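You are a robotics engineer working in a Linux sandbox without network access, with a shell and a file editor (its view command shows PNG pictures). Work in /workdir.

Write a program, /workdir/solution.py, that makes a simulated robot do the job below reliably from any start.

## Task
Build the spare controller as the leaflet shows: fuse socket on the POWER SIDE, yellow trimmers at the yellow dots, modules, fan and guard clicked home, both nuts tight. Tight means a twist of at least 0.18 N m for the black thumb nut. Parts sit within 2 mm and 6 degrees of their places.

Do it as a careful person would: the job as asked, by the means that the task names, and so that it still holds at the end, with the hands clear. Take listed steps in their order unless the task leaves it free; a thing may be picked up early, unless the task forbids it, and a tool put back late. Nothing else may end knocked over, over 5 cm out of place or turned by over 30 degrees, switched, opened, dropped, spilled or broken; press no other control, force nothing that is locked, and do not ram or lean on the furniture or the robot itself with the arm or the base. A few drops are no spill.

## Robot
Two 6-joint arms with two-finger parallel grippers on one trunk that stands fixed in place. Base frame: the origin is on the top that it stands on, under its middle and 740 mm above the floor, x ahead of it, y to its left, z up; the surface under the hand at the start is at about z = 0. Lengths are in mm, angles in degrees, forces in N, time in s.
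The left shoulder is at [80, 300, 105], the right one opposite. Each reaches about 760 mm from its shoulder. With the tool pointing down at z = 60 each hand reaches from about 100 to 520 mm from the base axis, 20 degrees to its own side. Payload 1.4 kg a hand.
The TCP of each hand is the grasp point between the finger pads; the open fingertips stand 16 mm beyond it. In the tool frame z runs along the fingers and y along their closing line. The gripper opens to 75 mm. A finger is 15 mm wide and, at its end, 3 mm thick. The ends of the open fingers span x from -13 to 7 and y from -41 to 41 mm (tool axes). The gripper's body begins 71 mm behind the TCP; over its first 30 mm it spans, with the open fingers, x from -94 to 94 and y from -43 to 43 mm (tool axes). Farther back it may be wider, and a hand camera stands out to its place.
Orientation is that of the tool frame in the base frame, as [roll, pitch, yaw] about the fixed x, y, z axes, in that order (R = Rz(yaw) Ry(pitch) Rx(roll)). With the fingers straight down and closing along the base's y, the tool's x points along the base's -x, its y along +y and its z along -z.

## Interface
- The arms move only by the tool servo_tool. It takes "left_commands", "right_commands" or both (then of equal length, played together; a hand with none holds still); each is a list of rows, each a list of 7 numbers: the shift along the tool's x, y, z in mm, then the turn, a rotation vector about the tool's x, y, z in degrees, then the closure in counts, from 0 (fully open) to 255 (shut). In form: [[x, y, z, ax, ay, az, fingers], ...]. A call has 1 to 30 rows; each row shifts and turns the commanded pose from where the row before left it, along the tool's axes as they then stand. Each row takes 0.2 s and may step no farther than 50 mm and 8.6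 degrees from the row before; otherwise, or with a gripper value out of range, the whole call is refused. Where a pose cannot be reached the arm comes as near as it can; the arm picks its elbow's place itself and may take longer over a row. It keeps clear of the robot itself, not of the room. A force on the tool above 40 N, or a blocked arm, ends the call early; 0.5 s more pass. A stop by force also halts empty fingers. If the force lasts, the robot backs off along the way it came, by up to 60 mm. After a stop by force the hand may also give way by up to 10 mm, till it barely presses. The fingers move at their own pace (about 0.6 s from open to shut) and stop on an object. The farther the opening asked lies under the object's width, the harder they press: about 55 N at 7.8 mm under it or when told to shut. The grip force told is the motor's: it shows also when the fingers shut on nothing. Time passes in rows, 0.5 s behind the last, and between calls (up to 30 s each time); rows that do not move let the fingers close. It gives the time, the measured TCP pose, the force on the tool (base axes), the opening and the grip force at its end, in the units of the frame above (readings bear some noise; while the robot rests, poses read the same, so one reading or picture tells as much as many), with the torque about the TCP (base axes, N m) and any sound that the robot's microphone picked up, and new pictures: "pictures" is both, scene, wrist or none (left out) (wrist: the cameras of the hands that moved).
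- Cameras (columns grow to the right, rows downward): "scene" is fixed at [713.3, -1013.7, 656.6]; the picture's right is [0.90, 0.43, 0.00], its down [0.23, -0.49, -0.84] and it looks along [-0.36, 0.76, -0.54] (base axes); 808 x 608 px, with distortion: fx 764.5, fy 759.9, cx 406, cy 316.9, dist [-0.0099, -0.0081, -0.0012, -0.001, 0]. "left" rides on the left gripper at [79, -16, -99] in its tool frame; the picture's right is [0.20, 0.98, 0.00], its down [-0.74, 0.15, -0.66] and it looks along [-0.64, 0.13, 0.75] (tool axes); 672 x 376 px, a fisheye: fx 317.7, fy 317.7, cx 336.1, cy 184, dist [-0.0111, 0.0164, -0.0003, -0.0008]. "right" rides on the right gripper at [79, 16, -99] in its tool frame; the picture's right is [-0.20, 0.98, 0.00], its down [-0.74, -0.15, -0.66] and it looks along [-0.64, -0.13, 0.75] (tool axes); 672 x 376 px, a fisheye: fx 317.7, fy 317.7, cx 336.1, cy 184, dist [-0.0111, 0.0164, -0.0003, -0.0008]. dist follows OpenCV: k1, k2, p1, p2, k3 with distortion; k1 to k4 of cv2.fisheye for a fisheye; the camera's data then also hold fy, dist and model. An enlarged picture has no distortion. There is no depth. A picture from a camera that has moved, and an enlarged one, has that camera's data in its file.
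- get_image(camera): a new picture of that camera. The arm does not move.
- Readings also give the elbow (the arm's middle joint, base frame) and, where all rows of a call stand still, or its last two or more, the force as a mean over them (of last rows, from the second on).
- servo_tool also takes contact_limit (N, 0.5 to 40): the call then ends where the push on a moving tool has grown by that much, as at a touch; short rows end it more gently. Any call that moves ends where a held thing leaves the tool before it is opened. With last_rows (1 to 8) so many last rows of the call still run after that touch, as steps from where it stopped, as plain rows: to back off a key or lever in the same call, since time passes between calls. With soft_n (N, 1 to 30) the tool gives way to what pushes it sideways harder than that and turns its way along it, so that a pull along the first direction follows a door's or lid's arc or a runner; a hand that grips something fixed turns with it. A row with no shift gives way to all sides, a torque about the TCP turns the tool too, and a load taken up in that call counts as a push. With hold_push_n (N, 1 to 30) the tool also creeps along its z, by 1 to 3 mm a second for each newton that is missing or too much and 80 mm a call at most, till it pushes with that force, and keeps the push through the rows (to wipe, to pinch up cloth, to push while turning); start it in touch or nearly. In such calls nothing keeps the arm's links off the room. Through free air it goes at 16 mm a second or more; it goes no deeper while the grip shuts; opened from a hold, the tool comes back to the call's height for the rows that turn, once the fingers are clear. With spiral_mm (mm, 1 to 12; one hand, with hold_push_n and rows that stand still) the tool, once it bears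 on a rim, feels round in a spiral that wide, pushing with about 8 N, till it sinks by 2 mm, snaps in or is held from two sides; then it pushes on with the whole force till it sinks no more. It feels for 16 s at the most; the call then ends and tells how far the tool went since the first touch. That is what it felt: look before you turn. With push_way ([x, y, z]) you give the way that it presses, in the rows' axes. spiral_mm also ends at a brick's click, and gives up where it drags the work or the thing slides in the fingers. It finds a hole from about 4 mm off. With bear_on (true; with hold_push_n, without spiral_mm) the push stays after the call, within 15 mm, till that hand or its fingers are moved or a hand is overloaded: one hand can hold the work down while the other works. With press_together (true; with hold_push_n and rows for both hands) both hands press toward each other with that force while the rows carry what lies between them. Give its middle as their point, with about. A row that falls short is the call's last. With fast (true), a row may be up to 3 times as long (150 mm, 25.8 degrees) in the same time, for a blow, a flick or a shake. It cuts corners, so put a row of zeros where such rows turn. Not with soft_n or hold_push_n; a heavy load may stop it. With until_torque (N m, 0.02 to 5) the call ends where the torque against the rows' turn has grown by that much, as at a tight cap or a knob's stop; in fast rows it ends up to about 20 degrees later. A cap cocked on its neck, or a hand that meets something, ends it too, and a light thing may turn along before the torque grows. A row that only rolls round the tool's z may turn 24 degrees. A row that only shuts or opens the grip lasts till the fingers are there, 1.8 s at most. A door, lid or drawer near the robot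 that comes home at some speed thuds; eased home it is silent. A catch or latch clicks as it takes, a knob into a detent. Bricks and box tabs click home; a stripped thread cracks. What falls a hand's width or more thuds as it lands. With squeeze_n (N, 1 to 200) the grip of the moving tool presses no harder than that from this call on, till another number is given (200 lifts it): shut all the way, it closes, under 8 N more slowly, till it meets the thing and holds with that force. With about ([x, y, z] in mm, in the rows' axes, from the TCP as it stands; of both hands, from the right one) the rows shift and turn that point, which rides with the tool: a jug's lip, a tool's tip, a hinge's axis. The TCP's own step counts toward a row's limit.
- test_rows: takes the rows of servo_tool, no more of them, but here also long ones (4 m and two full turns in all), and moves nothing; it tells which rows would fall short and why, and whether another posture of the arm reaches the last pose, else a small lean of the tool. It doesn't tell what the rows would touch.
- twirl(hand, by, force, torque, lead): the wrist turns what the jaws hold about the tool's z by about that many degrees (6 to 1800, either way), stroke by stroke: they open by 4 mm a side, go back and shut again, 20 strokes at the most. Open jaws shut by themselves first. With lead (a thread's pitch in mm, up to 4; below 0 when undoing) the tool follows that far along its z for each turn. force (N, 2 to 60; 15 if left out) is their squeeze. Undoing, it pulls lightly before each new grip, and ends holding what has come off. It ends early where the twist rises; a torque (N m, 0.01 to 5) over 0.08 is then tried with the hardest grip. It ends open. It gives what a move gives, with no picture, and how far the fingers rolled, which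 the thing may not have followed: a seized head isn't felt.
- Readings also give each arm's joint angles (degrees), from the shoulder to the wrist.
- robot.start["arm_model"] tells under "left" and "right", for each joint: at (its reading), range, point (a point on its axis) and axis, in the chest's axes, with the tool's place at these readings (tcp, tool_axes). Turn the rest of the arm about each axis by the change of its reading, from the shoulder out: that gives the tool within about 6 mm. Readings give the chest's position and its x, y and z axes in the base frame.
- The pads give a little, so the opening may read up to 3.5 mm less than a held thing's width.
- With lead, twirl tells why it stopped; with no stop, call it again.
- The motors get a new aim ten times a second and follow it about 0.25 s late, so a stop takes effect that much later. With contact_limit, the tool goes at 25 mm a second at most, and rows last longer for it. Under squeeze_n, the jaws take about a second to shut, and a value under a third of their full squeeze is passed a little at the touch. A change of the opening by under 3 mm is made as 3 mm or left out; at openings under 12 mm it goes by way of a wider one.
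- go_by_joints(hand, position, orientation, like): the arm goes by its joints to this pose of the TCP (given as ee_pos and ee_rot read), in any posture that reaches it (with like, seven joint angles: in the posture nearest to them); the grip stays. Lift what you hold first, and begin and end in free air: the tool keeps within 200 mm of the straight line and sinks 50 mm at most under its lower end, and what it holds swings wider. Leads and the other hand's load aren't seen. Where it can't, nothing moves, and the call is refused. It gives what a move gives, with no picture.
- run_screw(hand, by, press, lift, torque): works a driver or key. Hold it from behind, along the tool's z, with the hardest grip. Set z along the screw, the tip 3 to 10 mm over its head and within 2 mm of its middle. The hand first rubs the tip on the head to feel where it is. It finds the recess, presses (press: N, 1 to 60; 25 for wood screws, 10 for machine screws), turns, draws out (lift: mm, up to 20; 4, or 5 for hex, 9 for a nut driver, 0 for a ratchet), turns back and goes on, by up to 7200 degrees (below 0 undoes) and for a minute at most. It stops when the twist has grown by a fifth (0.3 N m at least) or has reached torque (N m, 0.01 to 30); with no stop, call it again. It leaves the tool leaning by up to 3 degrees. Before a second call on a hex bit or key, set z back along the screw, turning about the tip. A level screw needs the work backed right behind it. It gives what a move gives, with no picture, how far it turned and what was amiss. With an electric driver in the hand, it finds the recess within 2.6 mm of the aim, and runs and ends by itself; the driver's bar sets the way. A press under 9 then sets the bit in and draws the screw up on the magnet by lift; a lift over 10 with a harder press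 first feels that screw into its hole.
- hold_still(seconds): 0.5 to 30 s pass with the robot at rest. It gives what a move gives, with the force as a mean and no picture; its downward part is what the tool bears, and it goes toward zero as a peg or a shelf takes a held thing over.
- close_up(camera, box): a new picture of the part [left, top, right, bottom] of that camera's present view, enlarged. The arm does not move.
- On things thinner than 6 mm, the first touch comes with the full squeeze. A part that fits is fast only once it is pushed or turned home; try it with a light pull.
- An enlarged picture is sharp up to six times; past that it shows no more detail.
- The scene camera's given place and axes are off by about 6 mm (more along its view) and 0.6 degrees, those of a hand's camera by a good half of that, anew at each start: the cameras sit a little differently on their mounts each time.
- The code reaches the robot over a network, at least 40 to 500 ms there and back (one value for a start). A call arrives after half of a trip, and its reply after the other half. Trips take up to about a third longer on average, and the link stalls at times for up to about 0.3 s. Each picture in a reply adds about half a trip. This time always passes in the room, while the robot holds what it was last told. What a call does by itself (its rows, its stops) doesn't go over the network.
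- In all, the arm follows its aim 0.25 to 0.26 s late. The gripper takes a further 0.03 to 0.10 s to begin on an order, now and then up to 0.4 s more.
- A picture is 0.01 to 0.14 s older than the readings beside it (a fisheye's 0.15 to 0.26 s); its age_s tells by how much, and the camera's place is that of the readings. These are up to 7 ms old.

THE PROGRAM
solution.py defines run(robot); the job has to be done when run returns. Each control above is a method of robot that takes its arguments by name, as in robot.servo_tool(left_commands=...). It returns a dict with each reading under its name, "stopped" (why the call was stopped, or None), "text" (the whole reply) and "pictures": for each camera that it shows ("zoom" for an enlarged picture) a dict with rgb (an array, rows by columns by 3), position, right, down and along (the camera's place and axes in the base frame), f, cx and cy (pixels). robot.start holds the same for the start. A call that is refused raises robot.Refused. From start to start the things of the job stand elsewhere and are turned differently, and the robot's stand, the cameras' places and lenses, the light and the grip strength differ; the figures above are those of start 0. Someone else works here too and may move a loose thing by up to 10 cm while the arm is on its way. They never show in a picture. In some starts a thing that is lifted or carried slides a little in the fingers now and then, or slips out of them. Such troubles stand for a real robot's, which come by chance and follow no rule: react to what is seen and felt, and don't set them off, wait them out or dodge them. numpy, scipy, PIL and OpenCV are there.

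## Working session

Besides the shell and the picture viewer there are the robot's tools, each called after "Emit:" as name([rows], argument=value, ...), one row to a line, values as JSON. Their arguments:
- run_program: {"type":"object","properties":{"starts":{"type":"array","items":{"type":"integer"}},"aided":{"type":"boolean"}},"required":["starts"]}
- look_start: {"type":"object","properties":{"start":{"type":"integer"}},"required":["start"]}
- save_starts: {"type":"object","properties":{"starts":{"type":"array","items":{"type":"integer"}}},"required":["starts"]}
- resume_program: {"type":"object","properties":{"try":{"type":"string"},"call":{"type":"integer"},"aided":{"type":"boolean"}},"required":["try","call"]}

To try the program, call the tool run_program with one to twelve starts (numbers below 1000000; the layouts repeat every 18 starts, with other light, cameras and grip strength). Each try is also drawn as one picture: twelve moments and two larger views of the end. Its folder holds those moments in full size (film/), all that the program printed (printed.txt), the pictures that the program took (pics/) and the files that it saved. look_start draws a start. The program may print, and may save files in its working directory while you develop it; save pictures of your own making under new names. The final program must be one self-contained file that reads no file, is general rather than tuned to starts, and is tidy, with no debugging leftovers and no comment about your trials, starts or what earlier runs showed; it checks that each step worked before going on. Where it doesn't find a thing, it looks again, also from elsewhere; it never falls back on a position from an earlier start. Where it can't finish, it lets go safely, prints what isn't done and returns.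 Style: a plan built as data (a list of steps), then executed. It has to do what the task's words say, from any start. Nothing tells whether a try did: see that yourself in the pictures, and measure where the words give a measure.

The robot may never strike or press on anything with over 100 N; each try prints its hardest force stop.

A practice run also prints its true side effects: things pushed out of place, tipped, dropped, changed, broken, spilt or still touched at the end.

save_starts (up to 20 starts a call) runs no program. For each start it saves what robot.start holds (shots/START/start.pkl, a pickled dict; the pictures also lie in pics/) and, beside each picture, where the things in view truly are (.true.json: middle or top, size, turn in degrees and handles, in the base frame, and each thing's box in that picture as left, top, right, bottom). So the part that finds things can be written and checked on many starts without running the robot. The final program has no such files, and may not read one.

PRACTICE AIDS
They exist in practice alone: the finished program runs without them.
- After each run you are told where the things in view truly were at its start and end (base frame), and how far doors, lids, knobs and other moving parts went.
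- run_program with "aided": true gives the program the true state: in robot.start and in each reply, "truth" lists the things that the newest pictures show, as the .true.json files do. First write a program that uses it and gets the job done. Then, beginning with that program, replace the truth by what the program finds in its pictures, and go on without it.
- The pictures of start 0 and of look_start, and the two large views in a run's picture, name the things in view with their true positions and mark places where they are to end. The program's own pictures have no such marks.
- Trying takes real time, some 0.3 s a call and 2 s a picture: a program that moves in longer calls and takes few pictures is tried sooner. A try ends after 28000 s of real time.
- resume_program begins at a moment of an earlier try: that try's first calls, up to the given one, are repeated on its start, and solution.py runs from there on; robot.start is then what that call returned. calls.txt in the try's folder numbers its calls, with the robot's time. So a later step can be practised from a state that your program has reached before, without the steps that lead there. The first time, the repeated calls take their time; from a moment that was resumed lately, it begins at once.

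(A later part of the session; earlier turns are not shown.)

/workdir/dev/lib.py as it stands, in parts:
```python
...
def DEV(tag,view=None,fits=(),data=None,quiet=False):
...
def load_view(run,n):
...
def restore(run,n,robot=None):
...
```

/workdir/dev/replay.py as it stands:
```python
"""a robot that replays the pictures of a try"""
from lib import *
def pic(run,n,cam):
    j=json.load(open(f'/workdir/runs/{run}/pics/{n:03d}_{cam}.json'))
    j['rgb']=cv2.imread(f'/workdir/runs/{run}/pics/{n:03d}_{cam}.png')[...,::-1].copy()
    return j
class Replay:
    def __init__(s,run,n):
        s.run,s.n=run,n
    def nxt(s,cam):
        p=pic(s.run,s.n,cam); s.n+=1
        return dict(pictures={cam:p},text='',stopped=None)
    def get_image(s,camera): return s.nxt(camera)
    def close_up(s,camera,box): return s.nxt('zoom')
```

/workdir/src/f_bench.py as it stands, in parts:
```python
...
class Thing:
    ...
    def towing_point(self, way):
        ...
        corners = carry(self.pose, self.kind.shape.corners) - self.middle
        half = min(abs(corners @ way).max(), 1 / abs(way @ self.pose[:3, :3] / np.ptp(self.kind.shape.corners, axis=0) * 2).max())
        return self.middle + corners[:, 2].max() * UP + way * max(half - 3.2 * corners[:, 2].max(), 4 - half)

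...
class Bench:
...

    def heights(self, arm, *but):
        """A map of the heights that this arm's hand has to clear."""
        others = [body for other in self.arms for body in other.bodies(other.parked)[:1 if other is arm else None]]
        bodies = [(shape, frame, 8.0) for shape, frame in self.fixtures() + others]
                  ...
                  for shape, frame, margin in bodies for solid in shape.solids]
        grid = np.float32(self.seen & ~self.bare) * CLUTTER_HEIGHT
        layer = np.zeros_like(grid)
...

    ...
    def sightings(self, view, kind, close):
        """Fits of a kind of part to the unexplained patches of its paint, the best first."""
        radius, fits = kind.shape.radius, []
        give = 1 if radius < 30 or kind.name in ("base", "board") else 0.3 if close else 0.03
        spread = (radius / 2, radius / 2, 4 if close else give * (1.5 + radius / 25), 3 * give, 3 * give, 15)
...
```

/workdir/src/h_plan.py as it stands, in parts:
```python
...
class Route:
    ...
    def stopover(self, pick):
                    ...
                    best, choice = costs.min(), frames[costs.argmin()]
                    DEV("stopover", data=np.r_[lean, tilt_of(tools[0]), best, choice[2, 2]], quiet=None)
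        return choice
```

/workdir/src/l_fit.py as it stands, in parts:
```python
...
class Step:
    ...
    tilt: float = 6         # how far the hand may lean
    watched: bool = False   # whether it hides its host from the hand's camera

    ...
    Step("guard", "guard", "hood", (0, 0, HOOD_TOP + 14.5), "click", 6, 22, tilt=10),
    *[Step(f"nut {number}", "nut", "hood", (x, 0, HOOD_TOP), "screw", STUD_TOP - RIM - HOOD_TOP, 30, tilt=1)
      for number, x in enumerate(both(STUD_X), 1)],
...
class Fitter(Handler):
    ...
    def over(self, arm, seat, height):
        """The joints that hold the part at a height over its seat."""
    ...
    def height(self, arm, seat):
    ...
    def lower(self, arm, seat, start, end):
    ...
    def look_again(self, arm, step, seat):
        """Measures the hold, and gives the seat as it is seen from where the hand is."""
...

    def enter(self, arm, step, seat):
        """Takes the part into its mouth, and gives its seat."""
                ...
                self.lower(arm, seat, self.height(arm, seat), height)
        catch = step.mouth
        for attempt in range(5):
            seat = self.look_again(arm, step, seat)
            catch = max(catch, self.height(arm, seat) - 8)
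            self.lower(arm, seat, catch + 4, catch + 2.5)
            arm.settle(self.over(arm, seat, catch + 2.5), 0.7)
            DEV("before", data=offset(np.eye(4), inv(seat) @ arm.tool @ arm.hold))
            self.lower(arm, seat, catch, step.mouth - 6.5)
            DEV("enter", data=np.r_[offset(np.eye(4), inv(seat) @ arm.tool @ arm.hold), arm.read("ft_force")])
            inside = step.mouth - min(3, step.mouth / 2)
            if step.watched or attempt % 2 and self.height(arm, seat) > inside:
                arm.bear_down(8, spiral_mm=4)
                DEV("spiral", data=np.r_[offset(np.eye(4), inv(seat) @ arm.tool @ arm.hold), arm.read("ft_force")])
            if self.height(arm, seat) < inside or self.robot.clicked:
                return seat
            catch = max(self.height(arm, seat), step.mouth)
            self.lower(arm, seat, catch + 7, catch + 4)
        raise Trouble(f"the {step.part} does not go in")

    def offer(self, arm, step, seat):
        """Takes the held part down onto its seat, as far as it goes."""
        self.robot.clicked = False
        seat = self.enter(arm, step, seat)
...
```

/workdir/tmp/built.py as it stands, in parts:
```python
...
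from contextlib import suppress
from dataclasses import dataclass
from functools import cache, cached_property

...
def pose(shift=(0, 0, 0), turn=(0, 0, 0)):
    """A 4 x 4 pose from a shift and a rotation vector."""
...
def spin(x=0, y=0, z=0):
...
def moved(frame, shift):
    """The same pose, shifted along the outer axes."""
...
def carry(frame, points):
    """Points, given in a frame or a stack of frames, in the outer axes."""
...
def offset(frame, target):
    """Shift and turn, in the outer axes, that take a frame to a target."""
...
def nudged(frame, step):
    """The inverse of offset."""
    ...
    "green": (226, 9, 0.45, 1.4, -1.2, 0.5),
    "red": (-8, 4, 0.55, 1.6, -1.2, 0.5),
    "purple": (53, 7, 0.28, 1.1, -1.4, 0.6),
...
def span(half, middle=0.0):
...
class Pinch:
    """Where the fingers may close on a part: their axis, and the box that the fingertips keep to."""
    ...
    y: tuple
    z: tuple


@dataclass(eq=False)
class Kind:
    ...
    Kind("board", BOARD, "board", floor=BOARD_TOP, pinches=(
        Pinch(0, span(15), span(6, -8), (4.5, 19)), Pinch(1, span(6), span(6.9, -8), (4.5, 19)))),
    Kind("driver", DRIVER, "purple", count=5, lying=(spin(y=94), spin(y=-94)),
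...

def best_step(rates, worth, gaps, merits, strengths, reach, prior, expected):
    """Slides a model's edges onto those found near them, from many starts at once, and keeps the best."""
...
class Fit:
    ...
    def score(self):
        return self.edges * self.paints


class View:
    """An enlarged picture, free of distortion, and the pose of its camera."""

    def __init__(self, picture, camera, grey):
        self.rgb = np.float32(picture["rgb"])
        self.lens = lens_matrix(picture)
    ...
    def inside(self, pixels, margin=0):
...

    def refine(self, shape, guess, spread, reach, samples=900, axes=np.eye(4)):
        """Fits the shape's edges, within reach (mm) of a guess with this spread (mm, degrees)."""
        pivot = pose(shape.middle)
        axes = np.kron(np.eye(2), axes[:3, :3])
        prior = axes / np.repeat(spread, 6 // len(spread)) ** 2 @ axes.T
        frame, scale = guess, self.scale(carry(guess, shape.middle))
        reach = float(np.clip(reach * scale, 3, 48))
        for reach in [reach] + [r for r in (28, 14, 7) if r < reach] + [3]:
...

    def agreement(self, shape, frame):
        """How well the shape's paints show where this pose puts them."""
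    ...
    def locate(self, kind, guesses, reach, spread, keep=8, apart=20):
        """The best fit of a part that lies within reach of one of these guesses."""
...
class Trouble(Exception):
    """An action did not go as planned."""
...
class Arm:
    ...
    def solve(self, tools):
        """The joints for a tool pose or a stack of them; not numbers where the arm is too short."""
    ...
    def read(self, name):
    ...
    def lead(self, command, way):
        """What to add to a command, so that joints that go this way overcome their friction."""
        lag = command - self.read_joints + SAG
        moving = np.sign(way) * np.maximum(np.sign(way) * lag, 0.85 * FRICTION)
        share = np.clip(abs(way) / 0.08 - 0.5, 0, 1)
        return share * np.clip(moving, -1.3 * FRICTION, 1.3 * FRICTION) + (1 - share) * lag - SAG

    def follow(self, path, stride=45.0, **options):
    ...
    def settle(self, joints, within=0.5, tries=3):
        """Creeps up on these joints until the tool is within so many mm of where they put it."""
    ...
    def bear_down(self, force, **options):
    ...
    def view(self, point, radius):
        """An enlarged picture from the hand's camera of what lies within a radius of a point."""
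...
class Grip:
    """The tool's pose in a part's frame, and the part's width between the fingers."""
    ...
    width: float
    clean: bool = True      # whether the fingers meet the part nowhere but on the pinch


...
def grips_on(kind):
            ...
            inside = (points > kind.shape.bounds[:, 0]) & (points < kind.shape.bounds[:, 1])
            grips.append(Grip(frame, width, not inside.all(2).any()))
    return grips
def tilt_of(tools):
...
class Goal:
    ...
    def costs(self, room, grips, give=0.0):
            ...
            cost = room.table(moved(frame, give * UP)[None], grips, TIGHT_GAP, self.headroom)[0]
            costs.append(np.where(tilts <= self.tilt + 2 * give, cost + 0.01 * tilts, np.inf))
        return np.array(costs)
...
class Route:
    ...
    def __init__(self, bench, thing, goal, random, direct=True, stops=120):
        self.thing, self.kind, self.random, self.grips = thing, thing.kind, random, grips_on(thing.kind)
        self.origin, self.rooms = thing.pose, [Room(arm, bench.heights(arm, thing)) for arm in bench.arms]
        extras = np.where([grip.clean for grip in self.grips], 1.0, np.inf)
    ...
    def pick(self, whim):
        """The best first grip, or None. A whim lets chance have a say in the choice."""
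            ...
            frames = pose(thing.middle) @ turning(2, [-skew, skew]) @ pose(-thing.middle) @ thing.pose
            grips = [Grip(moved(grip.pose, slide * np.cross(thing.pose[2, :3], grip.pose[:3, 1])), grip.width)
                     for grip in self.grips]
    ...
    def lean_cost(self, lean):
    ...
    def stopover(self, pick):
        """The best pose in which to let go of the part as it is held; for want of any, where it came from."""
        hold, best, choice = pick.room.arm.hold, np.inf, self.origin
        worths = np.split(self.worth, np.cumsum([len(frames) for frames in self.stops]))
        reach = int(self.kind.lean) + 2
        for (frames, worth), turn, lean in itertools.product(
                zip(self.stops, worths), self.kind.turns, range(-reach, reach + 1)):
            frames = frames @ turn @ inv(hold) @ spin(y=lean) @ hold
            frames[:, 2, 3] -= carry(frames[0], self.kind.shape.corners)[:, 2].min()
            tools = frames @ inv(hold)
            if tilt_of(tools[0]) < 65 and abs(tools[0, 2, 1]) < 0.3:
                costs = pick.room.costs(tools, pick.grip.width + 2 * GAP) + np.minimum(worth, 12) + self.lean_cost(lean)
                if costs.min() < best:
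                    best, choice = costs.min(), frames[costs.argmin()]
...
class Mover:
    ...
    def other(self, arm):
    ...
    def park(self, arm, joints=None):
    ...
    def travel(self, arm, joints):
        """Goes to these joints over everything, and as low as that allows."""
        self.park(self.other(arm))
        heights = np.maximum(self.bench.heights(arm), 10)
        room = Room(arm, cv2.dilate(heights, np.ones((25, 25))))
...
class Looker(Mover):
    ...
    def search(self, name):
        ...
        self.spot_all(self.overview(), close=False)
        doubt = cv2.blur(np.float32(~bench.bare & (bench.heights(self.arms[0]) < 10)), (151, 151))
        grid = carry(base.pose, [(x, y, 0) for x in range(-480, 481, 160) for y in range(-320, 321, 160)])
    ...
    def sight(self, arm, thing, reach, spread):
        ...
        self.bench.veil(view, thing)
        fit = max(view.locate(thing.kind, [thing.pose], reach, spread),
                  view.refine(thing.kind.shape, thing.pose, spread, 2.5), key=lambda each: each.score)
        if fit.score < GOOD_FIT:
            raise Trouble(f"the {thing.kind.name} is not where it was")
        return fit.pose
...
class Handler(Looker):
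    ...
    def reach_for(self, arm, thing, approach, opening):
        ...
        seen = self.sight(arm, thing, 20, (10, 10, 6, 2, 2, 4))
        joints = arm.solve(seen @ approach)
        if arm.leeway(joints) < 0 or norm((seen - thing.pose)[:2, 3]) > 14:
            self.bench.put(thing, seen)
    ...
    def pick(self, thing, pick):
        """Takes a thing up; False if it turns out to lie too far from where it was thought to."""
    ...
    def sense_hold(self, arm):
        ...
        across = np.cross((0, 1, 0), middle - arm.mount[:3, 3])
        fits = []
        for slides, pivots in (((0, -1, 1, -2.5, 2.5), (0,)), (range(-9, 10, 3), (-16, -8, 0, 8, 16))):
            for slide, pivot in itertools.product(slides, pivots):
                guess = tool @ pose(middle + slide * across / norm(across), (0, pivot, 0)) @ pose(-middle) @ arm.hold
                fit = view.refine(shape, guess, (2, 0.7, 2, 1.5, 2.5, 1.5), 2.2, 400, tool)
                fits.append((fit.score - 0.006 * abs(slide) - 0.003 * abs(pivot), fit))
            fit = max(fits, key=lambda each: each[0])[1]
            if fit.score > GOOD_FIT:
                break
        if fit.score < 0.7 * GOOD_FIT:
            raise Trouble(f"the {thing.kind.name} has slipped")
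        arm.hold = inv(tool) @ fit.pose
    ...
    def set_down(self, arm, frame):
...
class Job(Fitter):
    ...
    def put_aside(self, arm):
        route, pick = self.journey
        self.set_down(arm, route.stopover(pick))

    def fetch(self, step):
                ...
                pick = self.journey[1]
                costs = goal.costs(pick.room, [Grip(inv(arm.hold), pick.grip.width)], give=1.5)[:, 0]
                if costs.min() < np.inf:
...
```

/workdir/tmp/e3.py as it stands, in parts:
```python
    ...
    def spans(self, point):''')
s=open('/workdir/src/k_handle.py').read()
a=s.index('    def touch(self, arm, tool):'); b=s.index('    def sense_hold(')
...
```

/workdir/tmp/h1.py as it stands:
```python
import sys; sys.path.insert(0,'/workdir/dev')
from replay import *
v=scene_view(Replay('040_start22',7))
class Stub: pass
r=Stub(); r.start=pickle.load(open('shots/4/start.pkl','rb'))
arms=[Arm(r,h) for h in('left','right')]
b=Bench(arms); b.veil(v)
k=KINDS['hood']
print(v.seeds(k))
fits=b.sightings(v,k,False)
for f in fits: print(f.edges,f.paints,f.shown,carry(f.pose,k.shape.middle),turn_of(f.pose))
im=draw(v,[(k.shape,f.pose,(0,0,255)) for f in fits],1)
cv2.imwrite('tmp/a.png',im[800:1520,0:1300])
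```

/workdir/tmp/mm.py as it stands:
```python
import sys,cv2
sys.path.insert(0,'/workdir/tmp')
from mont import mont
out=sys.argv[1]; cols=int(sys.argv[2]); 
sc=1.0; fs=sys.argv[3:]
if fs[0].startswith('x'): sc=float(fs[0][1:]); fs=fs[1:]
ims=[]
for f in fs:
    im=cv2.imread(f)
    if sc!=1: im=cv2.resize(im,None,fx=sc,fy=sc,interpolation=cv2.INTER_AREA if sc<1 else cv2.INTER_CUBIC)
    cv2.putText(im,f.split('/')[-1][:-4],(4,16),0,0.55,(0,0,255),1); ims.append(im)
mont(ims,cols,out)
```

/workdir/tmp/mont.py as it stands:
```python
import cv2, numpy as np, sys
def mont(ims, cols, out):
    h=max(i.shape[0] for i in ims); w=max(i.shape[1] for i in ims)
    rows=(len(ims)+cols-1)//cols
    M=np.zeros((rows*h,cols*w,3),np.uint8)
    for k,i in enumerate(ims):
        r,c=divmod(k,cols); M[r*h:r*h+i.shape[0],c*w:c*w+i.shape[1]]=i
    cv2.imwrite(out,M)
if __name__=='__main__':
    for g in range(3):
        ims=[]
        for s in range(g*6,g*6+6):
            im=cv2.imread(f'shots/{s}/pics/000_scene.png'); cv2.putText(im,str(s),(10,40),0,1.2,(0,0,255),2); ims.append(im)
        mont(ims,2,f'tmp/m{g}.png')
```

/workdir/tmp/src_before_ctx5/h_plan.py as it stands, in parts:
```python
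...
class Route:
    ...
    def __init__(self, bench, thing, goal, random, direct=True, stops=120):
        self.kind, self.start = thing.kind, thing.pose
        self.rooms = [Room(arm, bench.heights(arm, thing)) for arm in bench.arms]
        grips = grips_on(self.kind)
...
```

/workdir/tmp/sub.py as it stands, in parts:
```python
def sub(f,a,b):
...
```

View /workdir/tmp/a.png

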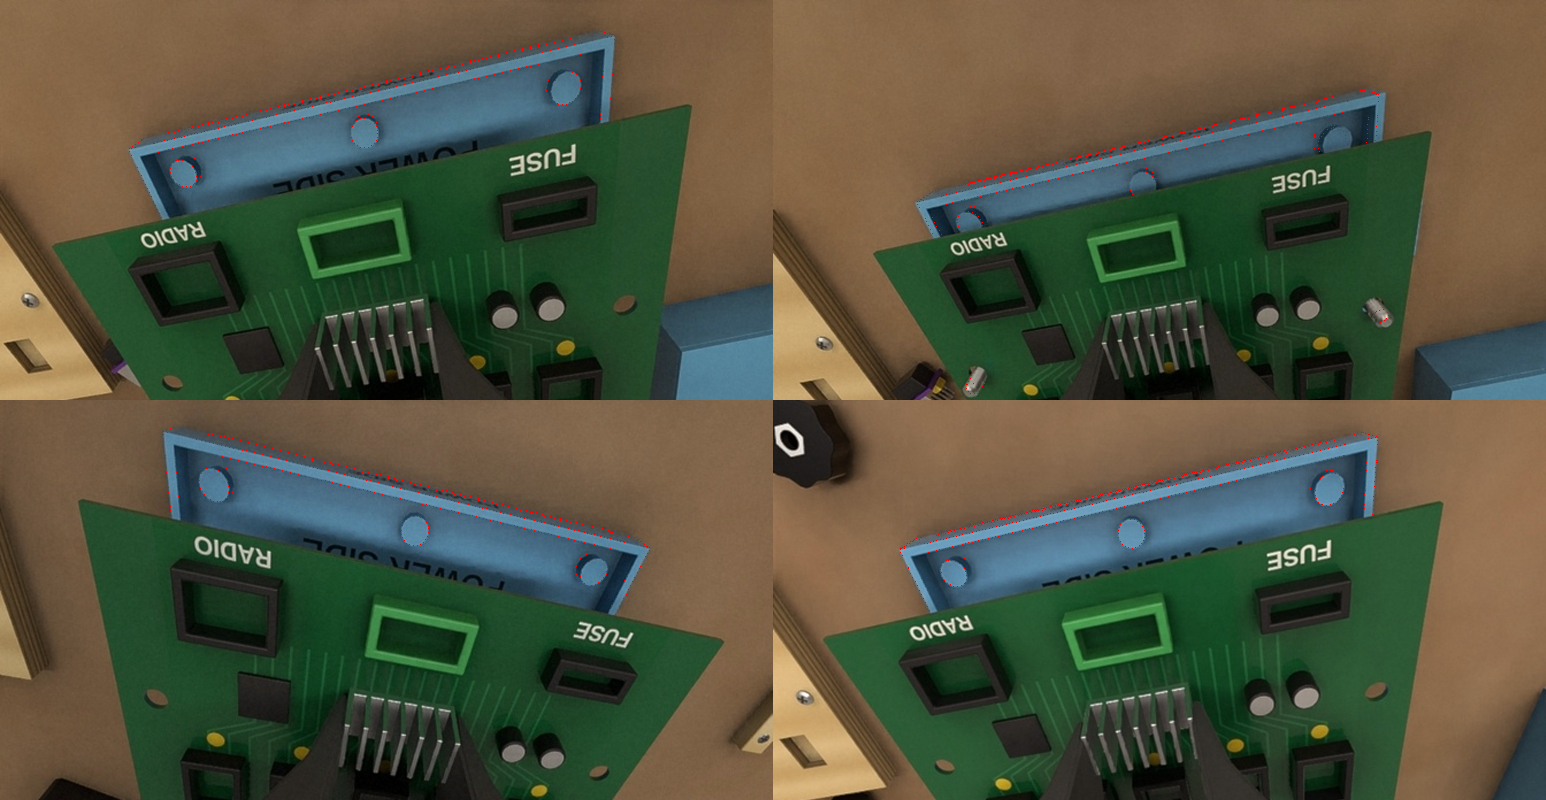

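```bash
cd /workdir; cat tmp/sub.py; cat > tmp/e1.py <<'EOF'
import sys; sys.path.insert(0,'/workdir/tmp')
from sub import sub
sub('a_head','from dataclasses import dataclass\n','from dataclasses import dataclass, replace\n')
# --- fits
sub('d_view','''    def refine(self, shape, guess, spread, reach, samples=900, axes=np.eye(4)):
        """Fits the shape's edges, within reach (mm) of a guess with this spread (mm, degrees)."""
        pivot = pose(shape.middle)
        axes = np.kron(np.eye(2), axes[:3, :3])
        prior = axes / np.repeat(spread, 6 // len(spread)) ** 2 @ axes.T
        frame, scale = guess, self.scale(carry(guess, shape.middle))
''','''    def refine(self, shape, guess, spread, reach, samples=900, axes=np.eye(4), start=None):
        """Fits the shape's edges, within reach (mm) of a start, to a guess with this spread (mm, degrees)."""
        pivot, prior = pose(shape.middle), inv(scatter_of(spread, axes) @ scatter_of(spread, axes).T)
        frame, scale = guess if start is None else start, self.scale(carry(guess, shape.middle))
''')
sub('d_view','''def best_step(''','''def scatter_of(spread, axes):
    """The matrix that turns unit errors into shifts and turns with this spread along these axes."""
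    return np.kron(np.eye(2), axes[:3, :3]) * np.repeat(spread, 6 // len(spread))


def best_step(''')
sub('d_view','''    def agreement(self''','''    def hunt(self, shape, guess, spread, starts=(), axes=np.eye(4)):
        """Refines from many starts, as edges that run side by side lead a single fit astray."""
        pivot, scatter, random = pose(shape.middle), scatter_of(spread, axes), np.random.default_rng(0)

        def attempt(start):
            fit = self.refine(shape, guess, spread, 1.6, 300, axes, start)
            stray = np.linalg.solve(scatter, offset(guess @ pivot, fit.pose @ pivot))
            return fit.edges * fit.paints ** 0.5 - 0.004 * stray @ stray, fit

        best = max(map(attempt, [guess, *starts]), key=lambda each: each[0])
        for width in np.linspace(1.2, 0.4, 36):
            if best[1].edges < (0.92 if width > 0.9 else 0.85):
                start = nudged(best[1].pose @ pivot, scatter @ random.normal(size=6) * width) @ inv(pivot)
                best = max(best, attempt(start), key=lambda each: each[0])
        return self.refine(shape, guess, spread, 0.5, axes=axes, start=best[1].pose)

    def agreement(self''')
sub('d_view','''        return self.edges * self.paints

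''','''        return self.edges * self.paints

    @property
    def likely(self):
        """Whether it will do for a thing that was expected there; glare may have paled its paints."""
        return self.edges * self.paints ** 0.5 > 0.45

''')
sub('j_look','''        fit = max(view.locate(thing.kind, [thing.pose], reach, spread),
                  view.refine(thing.kind.shape, thing.pose, spread, 2.5), key=lambda each: each.score)
''','''        fit = view.hunt(thing.kind.shape, thing.pose, spread, [view.locate(thing.kind, [thing.pose], reach, spread).pose])
''')
sub('j_look','''        if fit.score < GOOD_FIT:
            raise Trouble(f"the {thing.kind.name} is not where it was")''','''        if not fit.likely:
            raise Trouble(f"the {thing.kind.name} is not where it was")''')
sub('k_handle','''        fits = []
        for slides, pivots in (((0, -1, 1, -2.5, 2.5), (0,)), (range(-9, 10, 3), (-16, -8, 0, 8, 16))):
            for slide, pivot in itertools.product(slides, pivots):
                guess = tool @ pose(middle + slide * across / norm(across), (0, pivot, 0)) @ pose(-middle) @ arm.hold
                fit = view.refine(shape, guess, (2, 0.7, 2, 1.5, 2.5, 1.5), 2.2, 400, tool)
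                fits.append((fit.score - 0.006 * abs(slide) - 0.003 * abs(pivot), fit))
            fit = max(fits, key=lambda each: each[0])[1]
            if fit.score > GOOD_FIT:
                break
''','''        for slides, pivots, slip in (((-1.5, 1.5, -3, 3), (0,), 1), (range(-9, 10, 3), range(-24, 25, 8), 2.5)):
            starts = [tool @ pose(middle + slide * across / norm(across), (0, pivot, 0)) @ pose(-middle) @ arm.hold
                      for slide, pivot in itertools.product(slides, pivots)]
            fit = view.hunt(shape, tool @ arm.hold, (2 * slip, 0.7, 2 * slip, 1.5, 3.5 * slip, 2.5), starts, tool)
            if fit.edges > 0.7:
                break
''')
sub('k_handle','''        if fit.score < 0.7 * GOOD_FIT:
            raise Trouble(f"the {thing.kind.name} has slipped")''','''        if not fit.likely:
            raise Trouble(f"the {thing.kind.name} has slipped")''')
# --- lead
sub('e_arm','''        lag = command - self.read_joints + SAG
        moving = np.sign(way) * np.maximum(np.sign(way) * lag, 0.85 * FRICTION)
        share = np.clip(abs(way) / 0.08 - 0.5, 0, 1)
        return share * np.clip(moving, -1.3 * FRICTION, 1.3 * FRICTION) + (1 - share) * lag - SAG
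''','''        lag = np.clip(command - self.read_joints + SAG, -1.3 * FRICTION, 1.3 * FRICTION)
        moving = np.sign(way) * np.maximum(np.sign(way) * lag, 0.85 * FRICTION)
        share = np.clip(abs(way) / 0.08 - 0.5, 0, 1)
        return share * moving + (1 - share) * lag - SAG
''')
# --- final pinch
sub('c_parts','''    z: tuple

''','''    z: tuple
    final: bool = True      # whether the hand's camera sees enough to fit the part when it is held so

''')
sub('c_parts','Pinch(1, span(6), span(6.9, -8), (4.5, 19)))),','Pinch(1, span(6), span(6.9, -8), (4.5, 19), final=False))),')
sub('h_plan','''    clean: bool = True      # whether the fingers meet the part nowhere but on the pinch
''','''    clean: bool             # whether the fingers meet the part nowhere but on the pinch
    final: bool
''')
sub('h_plan','grips.append(Grip(frame, width, not inside.all(2).any()))','grips.append(Grip(frame, width, not inside.all(2).any(), pinch.final))')
sub('h_plan','''            costs.append(np.where(tilts <= self.tilt + 2 * give, cost + 0.01 * tilts, np.inf))''',
'''            able = (tilts <= self.tilt + 2 * give) & [grip.final for grip in grips]
            costs.append(np.where(able, cost + 0.01 * tilts, np.inf))''')
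sub('h_plan','''Grip(moved(grip.pose, slide * np.cross(thing.pose[2, :3], grip.pose[:3, 1])), grip.width)''','''replace(grip, pose=moved(grip.pose, slide * np.cross(thing.pose[2, :3], grip.pose[:3, 1])))''')
sub('m_job','[Grip(inv(arm.hold), pick.grip.width)]','[replace(pick.grip, pose=inv(arm.hold))]')
# --- stopover
sub('h_plan','''        for (frames, worth), turn, lean in itertools.product(
                zip(self.stops, worths), self.kind.turns, range(-reach, reach + 1)):
            frames = frames @ turn @ inv(hold) @ spin(y=lean) @ hold
            frames[:, 2, 3] -= carry(frames[0], self.kind.shape.corners)[:, 2].min()
            tools = frames @ inv(hold)
            if tilt_of(tools[0]) < 65 and abs(tools[0, 2, 1]) < 0.3:
                costs = pick.room.costs(tools, pick.grip.width + 2 * GAP) + np.minimum(worth, 12) + self.lean_cost(lean)
''','''        for drop, (frames, worth), turn, lean in itertools.product(
                (0, 2, 5, 10, 20), zip(self.stops, worths), self.kind.turns, range(-reach, reach + 1)):
            extra = self.lean_cost(lean) + drop / 3
            frames = frames @ turn @ inv(hold) @ spin(y=lean) @ hold
            frames[:, 2, 3] -= carry(frames[0], self.kind.shape.corners)[:, 2].min()
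            tools = moved(frames @ inv(hold), drop * UP)
            if extra + 1 < best and tilt_of(tools[0]) < 65 and abs(tools[0, 2, 1]) < 0.3:
                costs = pick.room.costs(tools, pick.grip.width + 2 * GAP) + np.minimum(worth, 12) + extra
''')
sub('h_plan','''"""The best pose in which to let go of the part as it is held; for want of any, where it came from."""
        hold, best, choice = pick.room.arm.hold, np.inf, self.origin''','''"""The best pose in which to let go of the part as it is held."""
        hold, best, choice = pick.room.arm.hold, np.inf, None''')
sub('h_plan','''np.r_[lean, tilt_of(tools[0]), best, choice[2, 2]], quiet=None)
        return choice''','''np.r_[lean, tilt_of(tools[0]), best, drop, choice[2, 2]], quiet=None)
        return choice''')
sub('h_plan','self.origin, self.rooms = thing.pose, [Room','self.rooms = [Room')
sub('m_job','''        self.set_down(arm, route.stopover(pick))
''','''        frame = route.stopover(pick)
        self.set_down(arm, moved(arm.tool, -(arm.tool @ arm.hold)[2, 3] * UP) @ arm.hold if frame is None else frame)
''')
sub('i_move','''        self.park(self.other(arm))
        heights''','''        if not np.isfinite(joints).all():
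            raise Trouble(f"the {arm.name} arm is too short")
        self.park(self.other(arm))
        heights''')
# --- hood, doubt
sub('f_bench','give = 1 if radius < 30 or kind.name in ("base", "board") else','give = 1 if radius < 30 or kind.name in ("base", "board", "hood") else')
sub('f_bench','''    def heights(self, arm, *but):
        """A map of the heights that this arm's hand has to clear."""
''','''    def heights(self, arm, *but, clutter=CLUTTER_HEIGHT):
        """A map of the heights that this arm's hand has to clear."""
''')
sub('f_bench','np.float32(self.seen & ~self.bare) * CLUTTER_HEIGHT','np.float32(self.seen & ~self.bare) * clutter')
sub('j_look','bench.heights(self.arms[0]) < 10','bench.heights(self.arms[0], clutter=0) < 2')
sub('f_bench','way * max(half - 3.2 * corners[:, 2].max(), 4 - half)','way * np.clip(half - 3.2 * corners[:, 2].max(), 4 - half, 0)')
EOF
python tmp/e1.py
```

```text
def sub(f,a,b):
    f='/workdir/src/'+f; s=open(f).read(); assert s.count(a)==1,(f,a,s.count(a)); open(f,'w').write(s.replace(a,b))Traceback (most recent call last):
  File "/workdir/tmp/e1.py", line 3, in <module>
    sub('a_head','from dataclasses import dataclass\n','from dataclasses import dataclass, replace\n')
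    ~~~^^^^^^^^^^^^^^^^^^^^^^^^^^^^^^^^^^^^^^^^^^^^^^^^^^^^^^^^^^^^^^^^^^^^^^^^^^^^^^^^^^^^^^^^^^^^^^^
  File "/workdir/tmp/sub.py", line 2, in sub
    f='/workdir/src/'+f; s=open(f).read(); assert s.count(a)==1,(f,a,s.count(a)); open(f,'w').write(s.replace(a,b))
                           ~~~~^^^
FileNotFoundError: [Errno 2] No such file or directory: '/workdir/src/a_head'
```

```bash
cd /workdir; cat > tmp/sub.py <<'EOF'
def sub(f,a,b):
    f='/workdir/src/'+f+('' if f.endswith('.py') else '.py'); s=open(f).read()
    if s.count(a)!=1: print('NOT APPLIED',f,s.count(a),a[:200]); return
    open(f,'w').write(s.replace(a,b))
EOF
python tmp/e1.py; cat > tmp/e2.py <<'EOF'
import sys; sys.path.insert(0,'/workdir/tmp')
from sub import sub
s=open('/workdir/src/l_fit.py').read()
a=s.index('        catch = step.mouth\n'); b=s.index('    def offer(')
sub('l_fit',s[a:b],'''        catch = step.mouth
        for radius in (0.9, 1.5, 1.0, 2.0):
            seat = self.look_again(arm, step, seat)
            catch = max(catch, self.height(arm, seat) - 8)
            for peck in range(step.pecks):
                aim = seat @ pose(carry(spin(z=137.5 * peck), (radius * min(peck, 1), 0, 0)))
                self.lower(arm, aim, catch + 4, catch + 2.5)
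                arm.settle(self.over(arm, aim, catch + 2.5), 0.7)
                DEV("before", data=offset(np.eye(4), inv(seat) @ arm.tool @ arm.hold))
                self.lower(arm, aim, catch, step.mouth - 6.5)
                DEV("enter", data=np.r_[offset(np.eye(4), inv(seat) @ arm.tool @ arm.hold), arm.read("ft_force")])
                if self.entered(arm, step, seat) and not step.watched:
                    return seat
                catch = max(self.height(arm, seat) + 1, step.mouth)
            arm.bear_down(8, spiral_mm=4)
            DEV("spiral", data=np.r_[offset(np.eye(4), inv(seat) @ arm.tool @ arm.hold), arm.read("ft_force")])
            if self.entered(arm, step, seat):
                return seat
            self.lower(arm, seat, catch + 7, catch + 4)
        raise Trouble(f"the {step.part} does not go in")

''')
sub('l_fit','''    def enter(self''','''    def entered(self, arm, step, seat):
        return self.robot.clicked or self.height(arm, seat) < step.mouth - min(3, step.mouth / 2)

    def enter(self''')
sub('l_fit','''    watched: bool = False''','''    pecks: int = 1          # how often it is tried round its aim before the hand feels for the mouth
    watched: bool = False''')
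sub('l_fit','30, tilt=1)','30, tilt=1, pecks=7)')
EOF
python tmp/e2.py; cat > tmp/h3.py <<'EOF'
import sys; sys.path.insert(0,'/workdir/dev')
from lib import *
for run,n in [('26',111),('26',122),('30',69),('36',188),('30',624),('26',714),('26',742),('30',560),('26',312),('26',407),('26',761),('30',329),('36',214),('36',217),('36',286),('36',467),('36',1096),('36',1111),('36',944)]:
    run='runs/040_start'+run
    v,fits=load_view(run,n); name,T=fits[0]; sh=KINDS[name].shape; big=sh.radius>45
    f0=v.refine(sh,T,(.05,.02),.1); t0=time.time()
    b=v.hunt(sh,T,(2,.7) if big else (2,3))
    print(run[5:],n,name,f'{f0.edges:.2f}x{f0.paints:.2f} -> {b.edges:.2f}x{b.paints:.2f}/{b.shown:.2f}',offset(np.eye(4),inv(T@pose(sh.middle))@b.pose@pose(sh.middle)).round(1),f'{time.time()-t0:.1f}s')
EOF
python tmp/h3.py; python tmp/h1.py
```

```text
040_start26 111 base 0.58x0.96 -> 0.89x0.90/0.53 [-0.  -2.3 -0.1 -0.1 -0.   0. ] 0.7s
040_start26 122 base 0.58x0.88 -> 0.92x0.90/0.51 [-1.9 -2.2 -0.3 -0.2  0.3  0.1] 0.3s
040_start30 69 base 0.56x0.96 -> 0.79x0.90/0.53 [ 0.  -2.4 -0.1 -0.1 -0.  -0. ] 1.7s
040_start36 188 base 0.66x0.98 -> 0.96x0.94/0.53 [ 0.  -2.1 -0.1 -0.2  0.   0. ] 0.3s
040_start30 624 board 0.53x0.71 -> 0.67x0.75/0.31 [ 2.  -0.6  2.8 -0.1  0.  -0.1] 1.8s
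040_start26 714 fuse 0.79x0.96 -> 0.84x0.95/1.00 [ 0.  -0.1 -0.8 -0.3  0.1 -0. ] 2.7s
040_start26 742 fuse 0.41x0.88 -> 0.61x0.82/1.00 [ 1.3  2.8 -0.7 -4.7 -0.7  0.3] 3.2s
040_start30 560 fuse 0.86x0.97 -> 0.87x0.97/1.00 [ 0.  -0.   0.  -0.5 -0.1 -0.6] 1.1s
040_start26 312 driver 0.64x0.75 -> 0.79x0.80/0.62 [ 0.3  0.2  0.1 -0.4  6.6 -0.1] 1.6s
040_start26 407 driver 0.71x0.79 -> 0.93x0.89/0.60 [-0.9 -0.2 -1.   0.4  3.8 -0. ] 0.2s
040_start26 761 fuse 0.84x0.93 -> 0.85x0.93/0.76 [ 0.   0.  -0.   0.1  0.   0.4] 0.8s
040_start30 329 driver 0.82x0.89 -> 0.81x0.89/0.70 [ 0.   0.  -0.  -0.5 -0.   0.1] 1.6s
040_start36 214 driver 0.83x0.75 -> 0.79x0.73/0.54 [ 0.   0.3  0.2 -0.7  0.1  0.1] 0.7s
040_start36 217 driver 0.80x0.85 -> 0.81x0.85/0.55 [-0.  -0.  -0.1 -0.1  0.   0. ] 1.6s
040_start36 286 driver 0.72x0.94 -> 0.82x0.94/0.75 [-0.7  0.1  0.2  0.2  2.8  0.4] 1.7s
040_start36 467 driver 0.87x0.67 -> 0.89x0.67/0.93 [-0.   0.  -0.  -1.8 -0.1  0.5] 0.9s
040_start36 1096 nut 0.61x0.66 -> 0.83x0.66/0.92 [-0.4 -1.8 -2.5  0.1 -0.5 -6. ] 1.6s
040_start36 1111 hood 0.74x0.97 -> 0.74x0.97/0.53 [ 0.   0.   0.1  0.  -0.   0. ] 1.6s
040_start36 944 hood 0.97x0.95 -> 0.97x0.95/0.38 [ 0.  0. -0.  0.  0.  0.] 0.1s
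[array([ 276.79, 1150.11]), array([923.44, 933.6 ]), array([753.06, 640.17]), array([322.64, 611.83]), array([538.85, 805.58]), array([403.11, 734.98])]
0.9182302349330486 0.8180340433841794 1.0 [478.81 802.53   6.85] [ 0.39  0.09 55.69]
0.23680860777454657 0.6155800000542584 1.0 [286.54 472.02  22.01] [ 0.34  0.72 89.44]
0.0 0.0 0.0 [551.76 336.49  22.2 ] [0. 0. 0.]
0.0 0.0 0.0 [820.61 509.57  22.2 ] [0. 0. 0.]
0.0 0.0 0.0 [553.34 540.17  22.2 ] [0. 0. 0.]
0.0 0.0 0.0 [675.5  553.92  22.2 ] [0. 0. 0.]
```

```bash
cd /workdir; python - <<'EOF'
import sys; sys.path.insert(0,'/workdir/tmp')
from sub import sub
sub('f_bench','if abs(gap) < 14 and thing.kind.name != "board":','if abs(gap) < 8 + 4 * thing.error and thing.kind.name != "board":')
EOF
grep -v -E ' lag ' runs/040_start26/log.txt | awk '($1>=655 && $1<=765)' | cut -c1-160 | grep -v 'force on the tool changed' | grep -v -E 'spot (driver|nut|fan|guard|rail|tray|hood)'
```

```text
656 CHECKPOINT terminal block offered  [wall 1239 cpu 298] t=1160
656 CHECKPOINT terminal block done  [wall 1239 cpu 298] t=1160
659 spot fuse 0.94x0.98/1.00 [ 364.  -371.     3.5   -2.4]
659 survey  [ 365.3 -369.8    4.3]
659 route fuse right  [   2.8    4.    19.    33.   364.  -371.     3.5]
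662 sight fuse 0.98x0.30/1.00 [-1.37  1.32  0.74  1.16  0.35  0.19]
662 TROUBLE fuse  the fuse is not where it was @ persist>fit>fetch>take>pick>reach_for>sight
669 survey  [ 364.  -371.     3.5]
672 spot fuse 0.89x0.98/1.00 [ 363.9 -369.3    3.5   -4.5]
672 survey  [ 364.  -371.     3.5]
675 spot fuse 0.91x1.00/1.00 [ 362.7 -368.2    3.5   -2.7]
675 survey  [ 363.9 -369.3    3.5]
675 route fuse right  [   3.     4.    19.    33.   362.7 -368.2    3.5]
678 sight fuse 0.97x0.31/1.00 [-0.15 -0.73  0.33  1.29  1.13 -0.09]
678 TROUBLE fuse  the fuse is not where it was @ persist>fit>fetch>take>pick>reach_for>sight
685 survey  [ 362.7 -368.2    3.5]
688 spot fuse 0.96x0.99/1.00 [ 364.2 -372.     3.5  -11.6]
688 survey  [ 362.7 -368.2    3.5]
691 survey  [ 364.2 -372.     3.5]
691 route fuse right  [   3.     4.    19.    32.5  362.8 -370.6    3.7]
694 sight fuse 0.98x0.29/1.00 [ 0.01  1.98  0.56  1.43 -0.17  0.01]
694 TROUBLE fuse  the fuse is not where it was @ persist>fit>fetch>take>pick>reach_for>sight
701 spot fuse 0.76x0.99/1.00 [ 362.8 -368.5    3.5   -5.6]
701 survey  [ 362.8 -370.6    3.7]
701 route fuse right  [   3.6    4.    19.    33.   362.8 -368.5    3.5]
704 sight fuse 0.98x0.29/1.00 [-0.23 -1.24  0.7   1.1   0.31  0.5 ]
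704 TROUBLE fuse  the fuse is not where it was @ persist>fit>fetch>take>pick>reach_for>sight
711 spot fuse 0.88x0.97/1.00 [ 363.1 -369.7    4.2   -7.9]
711 survey  [ 362.8 -368.5    3.5]
711 route fuse right  [   3.6    4.    20.7    3.   363.1 -369.7    4.2]
714 sight fuse 0.77x0.95/1.00 [ 3.84 -0.49 -5.56 -0.86 -0.07  0.85]
719 at grip  [ 0.28 -0.05 -3.58  0.06  0.1  -0.13  2.58 -0.04]
721 shut  [19.8 20.7  0.1  1.6 -3.2  0.7  0.1 -0.2]
723 hold fuse 0.90x0.93/0.79 [ 0.81 -0.74 -0.97  0.2   2.09 -0.49 19.8 ]
723 set down  [ 281.8 -245.8    3.5    0.     2.1    2.5    0. ]
726 hold fuse 0.96x0.90/0.79 [ 0.65  0.6  -0.9   0.15  2.05 -0.04 19.8 ]
727 touch  [ 8.   -0.62  0.5  -1.34  0.25  0.8  -0.15 -0.6  -0.6   0.6 ]
733 survey  [ 275.1 -253.8    3.7]
736 spot fuse 0.96x0.99/1.00 [ 272.6 -251.4    4.5   -4.6]
736 survey  [ 275.1 -253.8    3.7]
739 spot fuse 0.67x0.79/1.00 [ 273.3 -246.2   10.4   -7.7]
739 survey  [ 272.6 -251.4    4.5]
739 route fuse right  [   2.5    4.    19.     4.8  273.3 -246.2   10.4]
742 sight fuse 0.38x0.88/1.00 [ -3.96 -12.16   4.23   2.49  -1.43   0.  ]
742 TROUBLE fuse  the fuse is not where it was @ persist>fit>fetch>take>pick>reach_for>sight
749 spot fuse 0.94x0.97/1.00 [ 272.6 -253.7    3.5    1. ]
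749 survey  [ 273.3 -246.2   10.4]
749 route fuse right  [   3.2    4.    19.    32.9  272.6 -253.7    3.5]
752 sight fuse 0.99x0.60/1.00 [ 1.36 -0.67  0.96  1.52 -0.88 -0.2 ]
754 at grip  [-0.5  0.7 -0.7  0.  -0.3 -0.1 34.5  0.6]
756 shut  [17.8  19.   -0.56 -0.01 -1.13 -0.2   0.52  0.18]
758 hold fuse 0.78x0.69/0.89 [ 1.31  1.02  1.4  -0.59  0.85  1.45 17.8 ]
758 set down  [ 296.6 -326.4    0.2    5.    52.4    1.6    1. ]
761 hold fuse 0.84x0.93/0.76 [ 0.53 -0.3  -0.77 -0.44  0.17 -0.64 17.8 ]
762 touch  [ 8.    8.63 -0.84  0.81  0.1  -2.3   0.32 -0.1  -0.5   0.3 ]
```

```bash
cd /workdir; cat > tmp/h4.py <<'EOF'
import sys; sys.path.insert(0,'/workdir/dev')
from lib import *
rows=[]
for d in sorted(glob.glob('runs/034*')+glob.glob('runs/040*')):
    L=open(d+'/log.txt').read().split('\n'); last=None
    for l in L:
        m=re.match(r'\d+ (route|drag) (.*) (left|right) +\[(.*)\]',l)
        if m: x=np.array(m[4].split(),float); last=(m[2],m[3],x[-3:],x[-4]); continue
        m=re.match(r'(\d+) sight (.*) ([\d.]+)x([\d.]+)/[\d.]+ \[(.*)\]',l)
        if m and last and m[2]==last[0] and float(m[3])>.8:
            o=np.array(m[5].split(),float); r=norm(last[2][:2]-(60,300 if last[1]=='left' else -300))
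            rows.append((last[0],r,last[3],o[2],d[-7:])); last=None
for k in KINDS:
    z=[(int(r),round(float(o),1)) for n,r,t,o,d in rows if n==k]
    if z: print(k,len(z),'mean %.1f sd %.1f'%(np.mean([a[1] for a in z]),np.std([a[1] for a in z])),sorted(z))
EOF
python tmp/h4.py; V=runs/040_start26/v; python tmp/mm.py tmp/a.png 4 x0.55 $V/0733_survey.jpg $V/0739_survey.jpg $V/0711_survey.jpg $V/0688_survey.jpg
```

```text
board 10 mean 0.1 sd 0.9 [(154, 0.2), (186, 1.6), (188, -0.3), (197, 1.0), (203, -0.7), (203, -0.5), (270, -1.4), (371, 1.2), (372, 0.3), (373, -0.5)]
driver 78 mean -0.1 sd 1.5 [(130, -0.6), (132, 0.8), (159, -0.9), (161, -1.0), (177, -1.0), (195, 0.4), (203, -1.3), (205, 1.2), (211, -1.3), (211, 1.6), (219, 0.5), (226, -0.8), (227, 0.4), (230, -0.1), (231, 0.3), (232, 0.8), (238, -0.5), (240, 0.3), (245, 0.8), (249, 1.9), (251, -0.4), (255, -0.5), (256, -1.2), (260, -0.3), (262, 0.4), (264, -0.3), (265, 0.0), (276, -0.9), (277, -0.1), (296, 0.3), (299, -1.5), (314, -1.2), (314, -0.6), (314, 0.1), (316, -1.3), (316, -0.9), (316, -0.8), (317, 0.9), (317, 4.8), (319, 1.9), (331, 0.3), (338, -1.6), (343, -2.4), (343, 2.0), (345, -2.6), (347, -1.7), (347, -1.0), (365, -1.2), (365, -0.1), (378, 0.5), (378, 0.7), (381, -0.9), (384, 0.3), (393, -2.0), (401, 0.1), (401, 2.2), (402, 0.4), (403, -1.2), (403, -0.5), (403, -0.3), (412, 1.4), (415, -1.3), (419, -2.1), (421, -2.0), (421, -1.0), (422, -2.5), (428, -2.2), (442, -0.2), (443, -1.3), (465, 1.4), (498, -1.6), (584, 1.0), (597, 5.4), (601, 2.8), (606, -4.2), (606, 1.2), (614, 1.8), (691, 1.7)]
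radio 17 mean 0.8 sd 4.4 [(186, 1.9), (336, -0.7), (342, 0.4), (355, 0.5), (371, -4.3), (394, 0.3), (615, 1.6), (617, 5.0), (656, -13.8), (659, 5.2), (661, 3.4), (670, 5.2), (673, 5.0), (674, 1.0), (675, 1.6), (677, 1.6), (679, -0.3)]
terminal block 11 mean 2.6 sd 1.5 [(220, 1.8), (230, 1.3), (231, 1.5), (400, 1.6), (403, 3.4), (415, 0.2), (505, 2.4), (640, 4.8), (644, 3.3), (645, 5.7), (649, 2.8)]
fuse 14 mean -1.0 sd 1.9 [(207, -3.0), (211, 0.5), (217, 1.0), (249, -2.9), (266, 2.3), (270, -2.6), (310, 0.3), (310, 0.6), (310, 0.7), (312, 0.7), (354, -2.5), (360, -3.2), (363, -2.0), (394, -3.2)]
hood 4 mean 1.2 sd 0.7 [(227, 0.3), (421, 1.8), (445, 0.9), (599, 1.9)]
fan 4 mean -0.1 sd 0.6 [(425, -0.5), (460, 0.0), (512, 0.8), (523, -0.7)]
guard 7 mean 1.5 sd 0.9 [(460, 1.5), (481, 0.7), (579, 1.6), (579, 1.7), (597, 3.3), (632, 0.6), (675, 0.9)]
nut 6 mean 1.3 sd 0.5 [(322, 1.0), (369, 0.4), (396, 2.0), (421, 1.3), (458, 1.2), (475, 1.9)]
```

View /workdir/tmp/a.png

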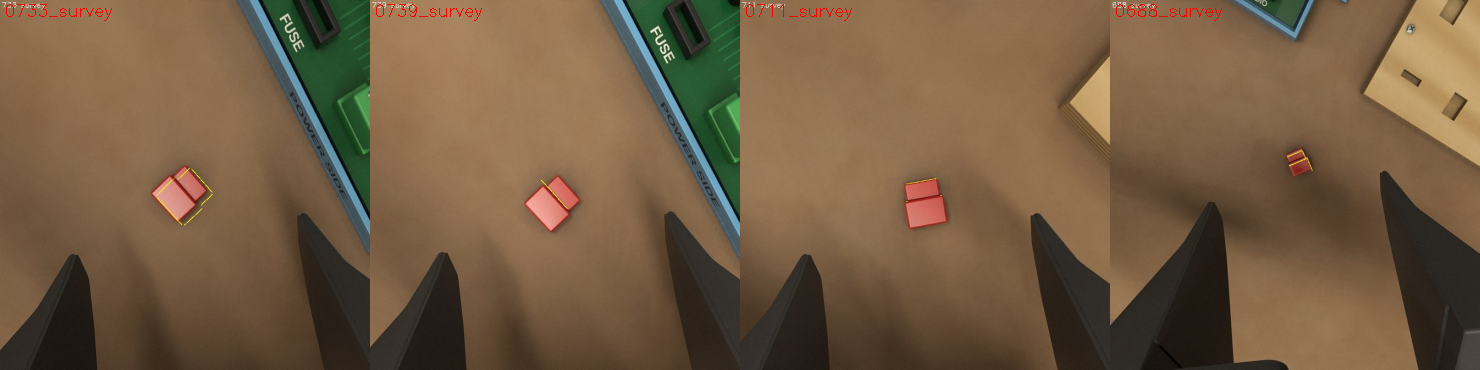

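```bash
cd /workdir; python - <<'EOF'
import sys; sys.path.insert(0,'/workdir/tmp')
from sub import sub
sub('b_shape','"red": (-8, 4, 0.55, 1.6, -1.2, 0.5),','"red": (-8, 4, 0.3, 1.6, -1.2, 1.0),')
sub('k_handle','''        joints = arm.solve(seen @ approach)
''','''        if thing.kind.shape.radius < 20:    # so small a thing's size tells its distance no better than its level does
            ray = seen[:3, 3] - (arm.tool @ arm.mount)[:3, 3]
            seen = moved(seen, ray / ray[2] * (thing.middle - carry(seen, thing.kind.shape.middle))[2] / 2)
        joints = arm.solve(seen @ approach)
''')
EOF
cat > tmp/h5.py <<'EOF'
import sys; sys.path.insert(0,'/workdir/dev')
from lib import *
job=restore('040_start26',656); b=job.bench
for n in (659,669,688,711,733,739,662,742):
    v,fits=load_view('runs/040_start26',n); v.blockers=[(s,p) for s,p in v.blockers if s is not FUSE]
    t0=time.time(); f=b.sightings(v,KINDS['fuse'],True)
    print(n,[(f'{x.edges:.2f}x{x.paints:.2f}',carry(x.pose,FUSE.middle).round(1),x.pose[2,:3].round(1)) for x in f],f'{time.time()-t0:.1f}')
EOF
python tmp/h5.py; cat tmp/t9.py | head -40
```

```text
659 [('0.85x0.98', array([ 363.7, -371.3,    2.6]), array([-0.,  1., -0.]))] 0.8
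669 [('0.64x0.93', array([ 362.6, -369. ,    4.4]), array([-0.1,  1. , -0.2]))] 2.0
688 [('0.78x1.00', array([ 364.2, -371.7,   -7.2]), array([ 0.,  1., -0.]))] 0.6
711 [('0.79x1.00', array([ 363.5, -369.9,   -7.8]), array([-0.,  1., -0.]))] 0.7
733 [('0.75x1.00', array([ 271.8, -253.3,    0.3]), array([ 0.,  1., -0.]))] 0.7
739 [('0.69x0.99', array([ 268.2, -258. ,    7.2]), array([-0.,  0., -1.]))] 0.7
662 [('0.90x0.96', array([ 362.7, -369.7,    4.3]), array([-0.,  1., -0.])), ('0.46x0.81', array([ 359.1, -364. ,   16.5]), array([-1. ,  0.1, -0.2]))] 3.0
742 [('0.86x0.95', array([ 273.2, -253. ,    5.2]), array([ 0.,  1., -0.]))] 1.1
import sys; sys.path.insert(0,'/workdir/dev')
import lib
from sv import *
L=[]
lib.DEV=lambda tag,v=None,fits=(),data=None,quiet=False: L.append((tag,fits[0][1]))
for s in eval(sys.argv[1]):
    t0=time.time(); b,v=offline_bench(s); L.clear()
    for a in b.arms: v.arms+=a.bodies(a.joints)
    b.spot(v,'hood'); b.spot(v,'base')
    if b.lacks('base'): print(s,'no base'); continue
    base=b.one('base'); b.veil(v,base); seen=v.refine(BASE,base.pose,(10,3),3).pose
    point=v.on_level(v.project(carry(seen,10*UP)),10)[0]
    base.pose,base.seated=pose(point*(1,1,0),(0,0,heading(seen[:3,0]))),True; b.things=[base]
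    b.spot_leaflet(v)
    for n in SPOTTING_ORDER: b.spot(v,n)
    b.chart(v); P=parts(s); out=[]
    off=np.median([min((np.array(t['centre'])-x.middle for x in b.all(t['kind'])),key=norm) for t in P if b.all(t['kind'])],0)*(1,1,0)
    for x in b.loose():
        if not any(t['kind']==x.kind.name and norm((np.array(t['centre'])-x.middle-off)[:2])<22 for t in P): out.append('EXTRA '+x.kind.name); b.things.remove(x)
    for t in P:
        k=KINDS[t['kind']]; c=np.array(t['centre'])-off; m=[x for x in b.all(t['kind']) if norm((c-x.middle)[:2])<22]
        if not m: out.append('MISS '+t['kind']+('(hidden)' if v.hidden(v.project(c[None]),np.array([norm(v.eye-c)-40]))[0] else ''))
        if k.name in('board','hood') and m: continue
        if m:
            x=m[0]; c=x.middle; b.things.remove(x); err=abs(np.degrees(np.arccos(x.pose[2,2]))-t['tilt'])
            if err>20: out.append(f'ATT {k.name}')
        opts=[spin(z=t['yaw']+a)@r for r in (k.lying if t['tilt']>45 else k.rests[:1]) for a in ((0,180) if k.name=='driver' else (0,))]
        att=min(opts,key=lambda o:k.apart(o,x.pose)) if m else opts[0]
        if m and k.apart(att,x.pose)>25: out.append(f'YAW {k.name} {k.apart(att,x.pose):.0f}')
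        b.things.append(Thing(k,k.resting(att,c,max(t['foot_top_z'][0],0))))
        if not m: b.bare[tuple(slice(int(q-45),int(q+45)) for q in (c[:2]-MAP_CORNER)[::-1])]=True
    print(s%18,f'{time.time()-t0:.0f}s',out,'low:',[(n[5:9],round(float(f.score),2)) for n,f in L if f.score<.55],'lacks',[n for n in('tray','rail','leaflet') if b.lacks(n)],flush=True)
    pickle.dump(([(x.kind.name,x.pose) for x in b.things],np.packbits(b.seen),np.packbits(b.bare)),open(f'tmp/bench{s}.pkl','wb'))
```

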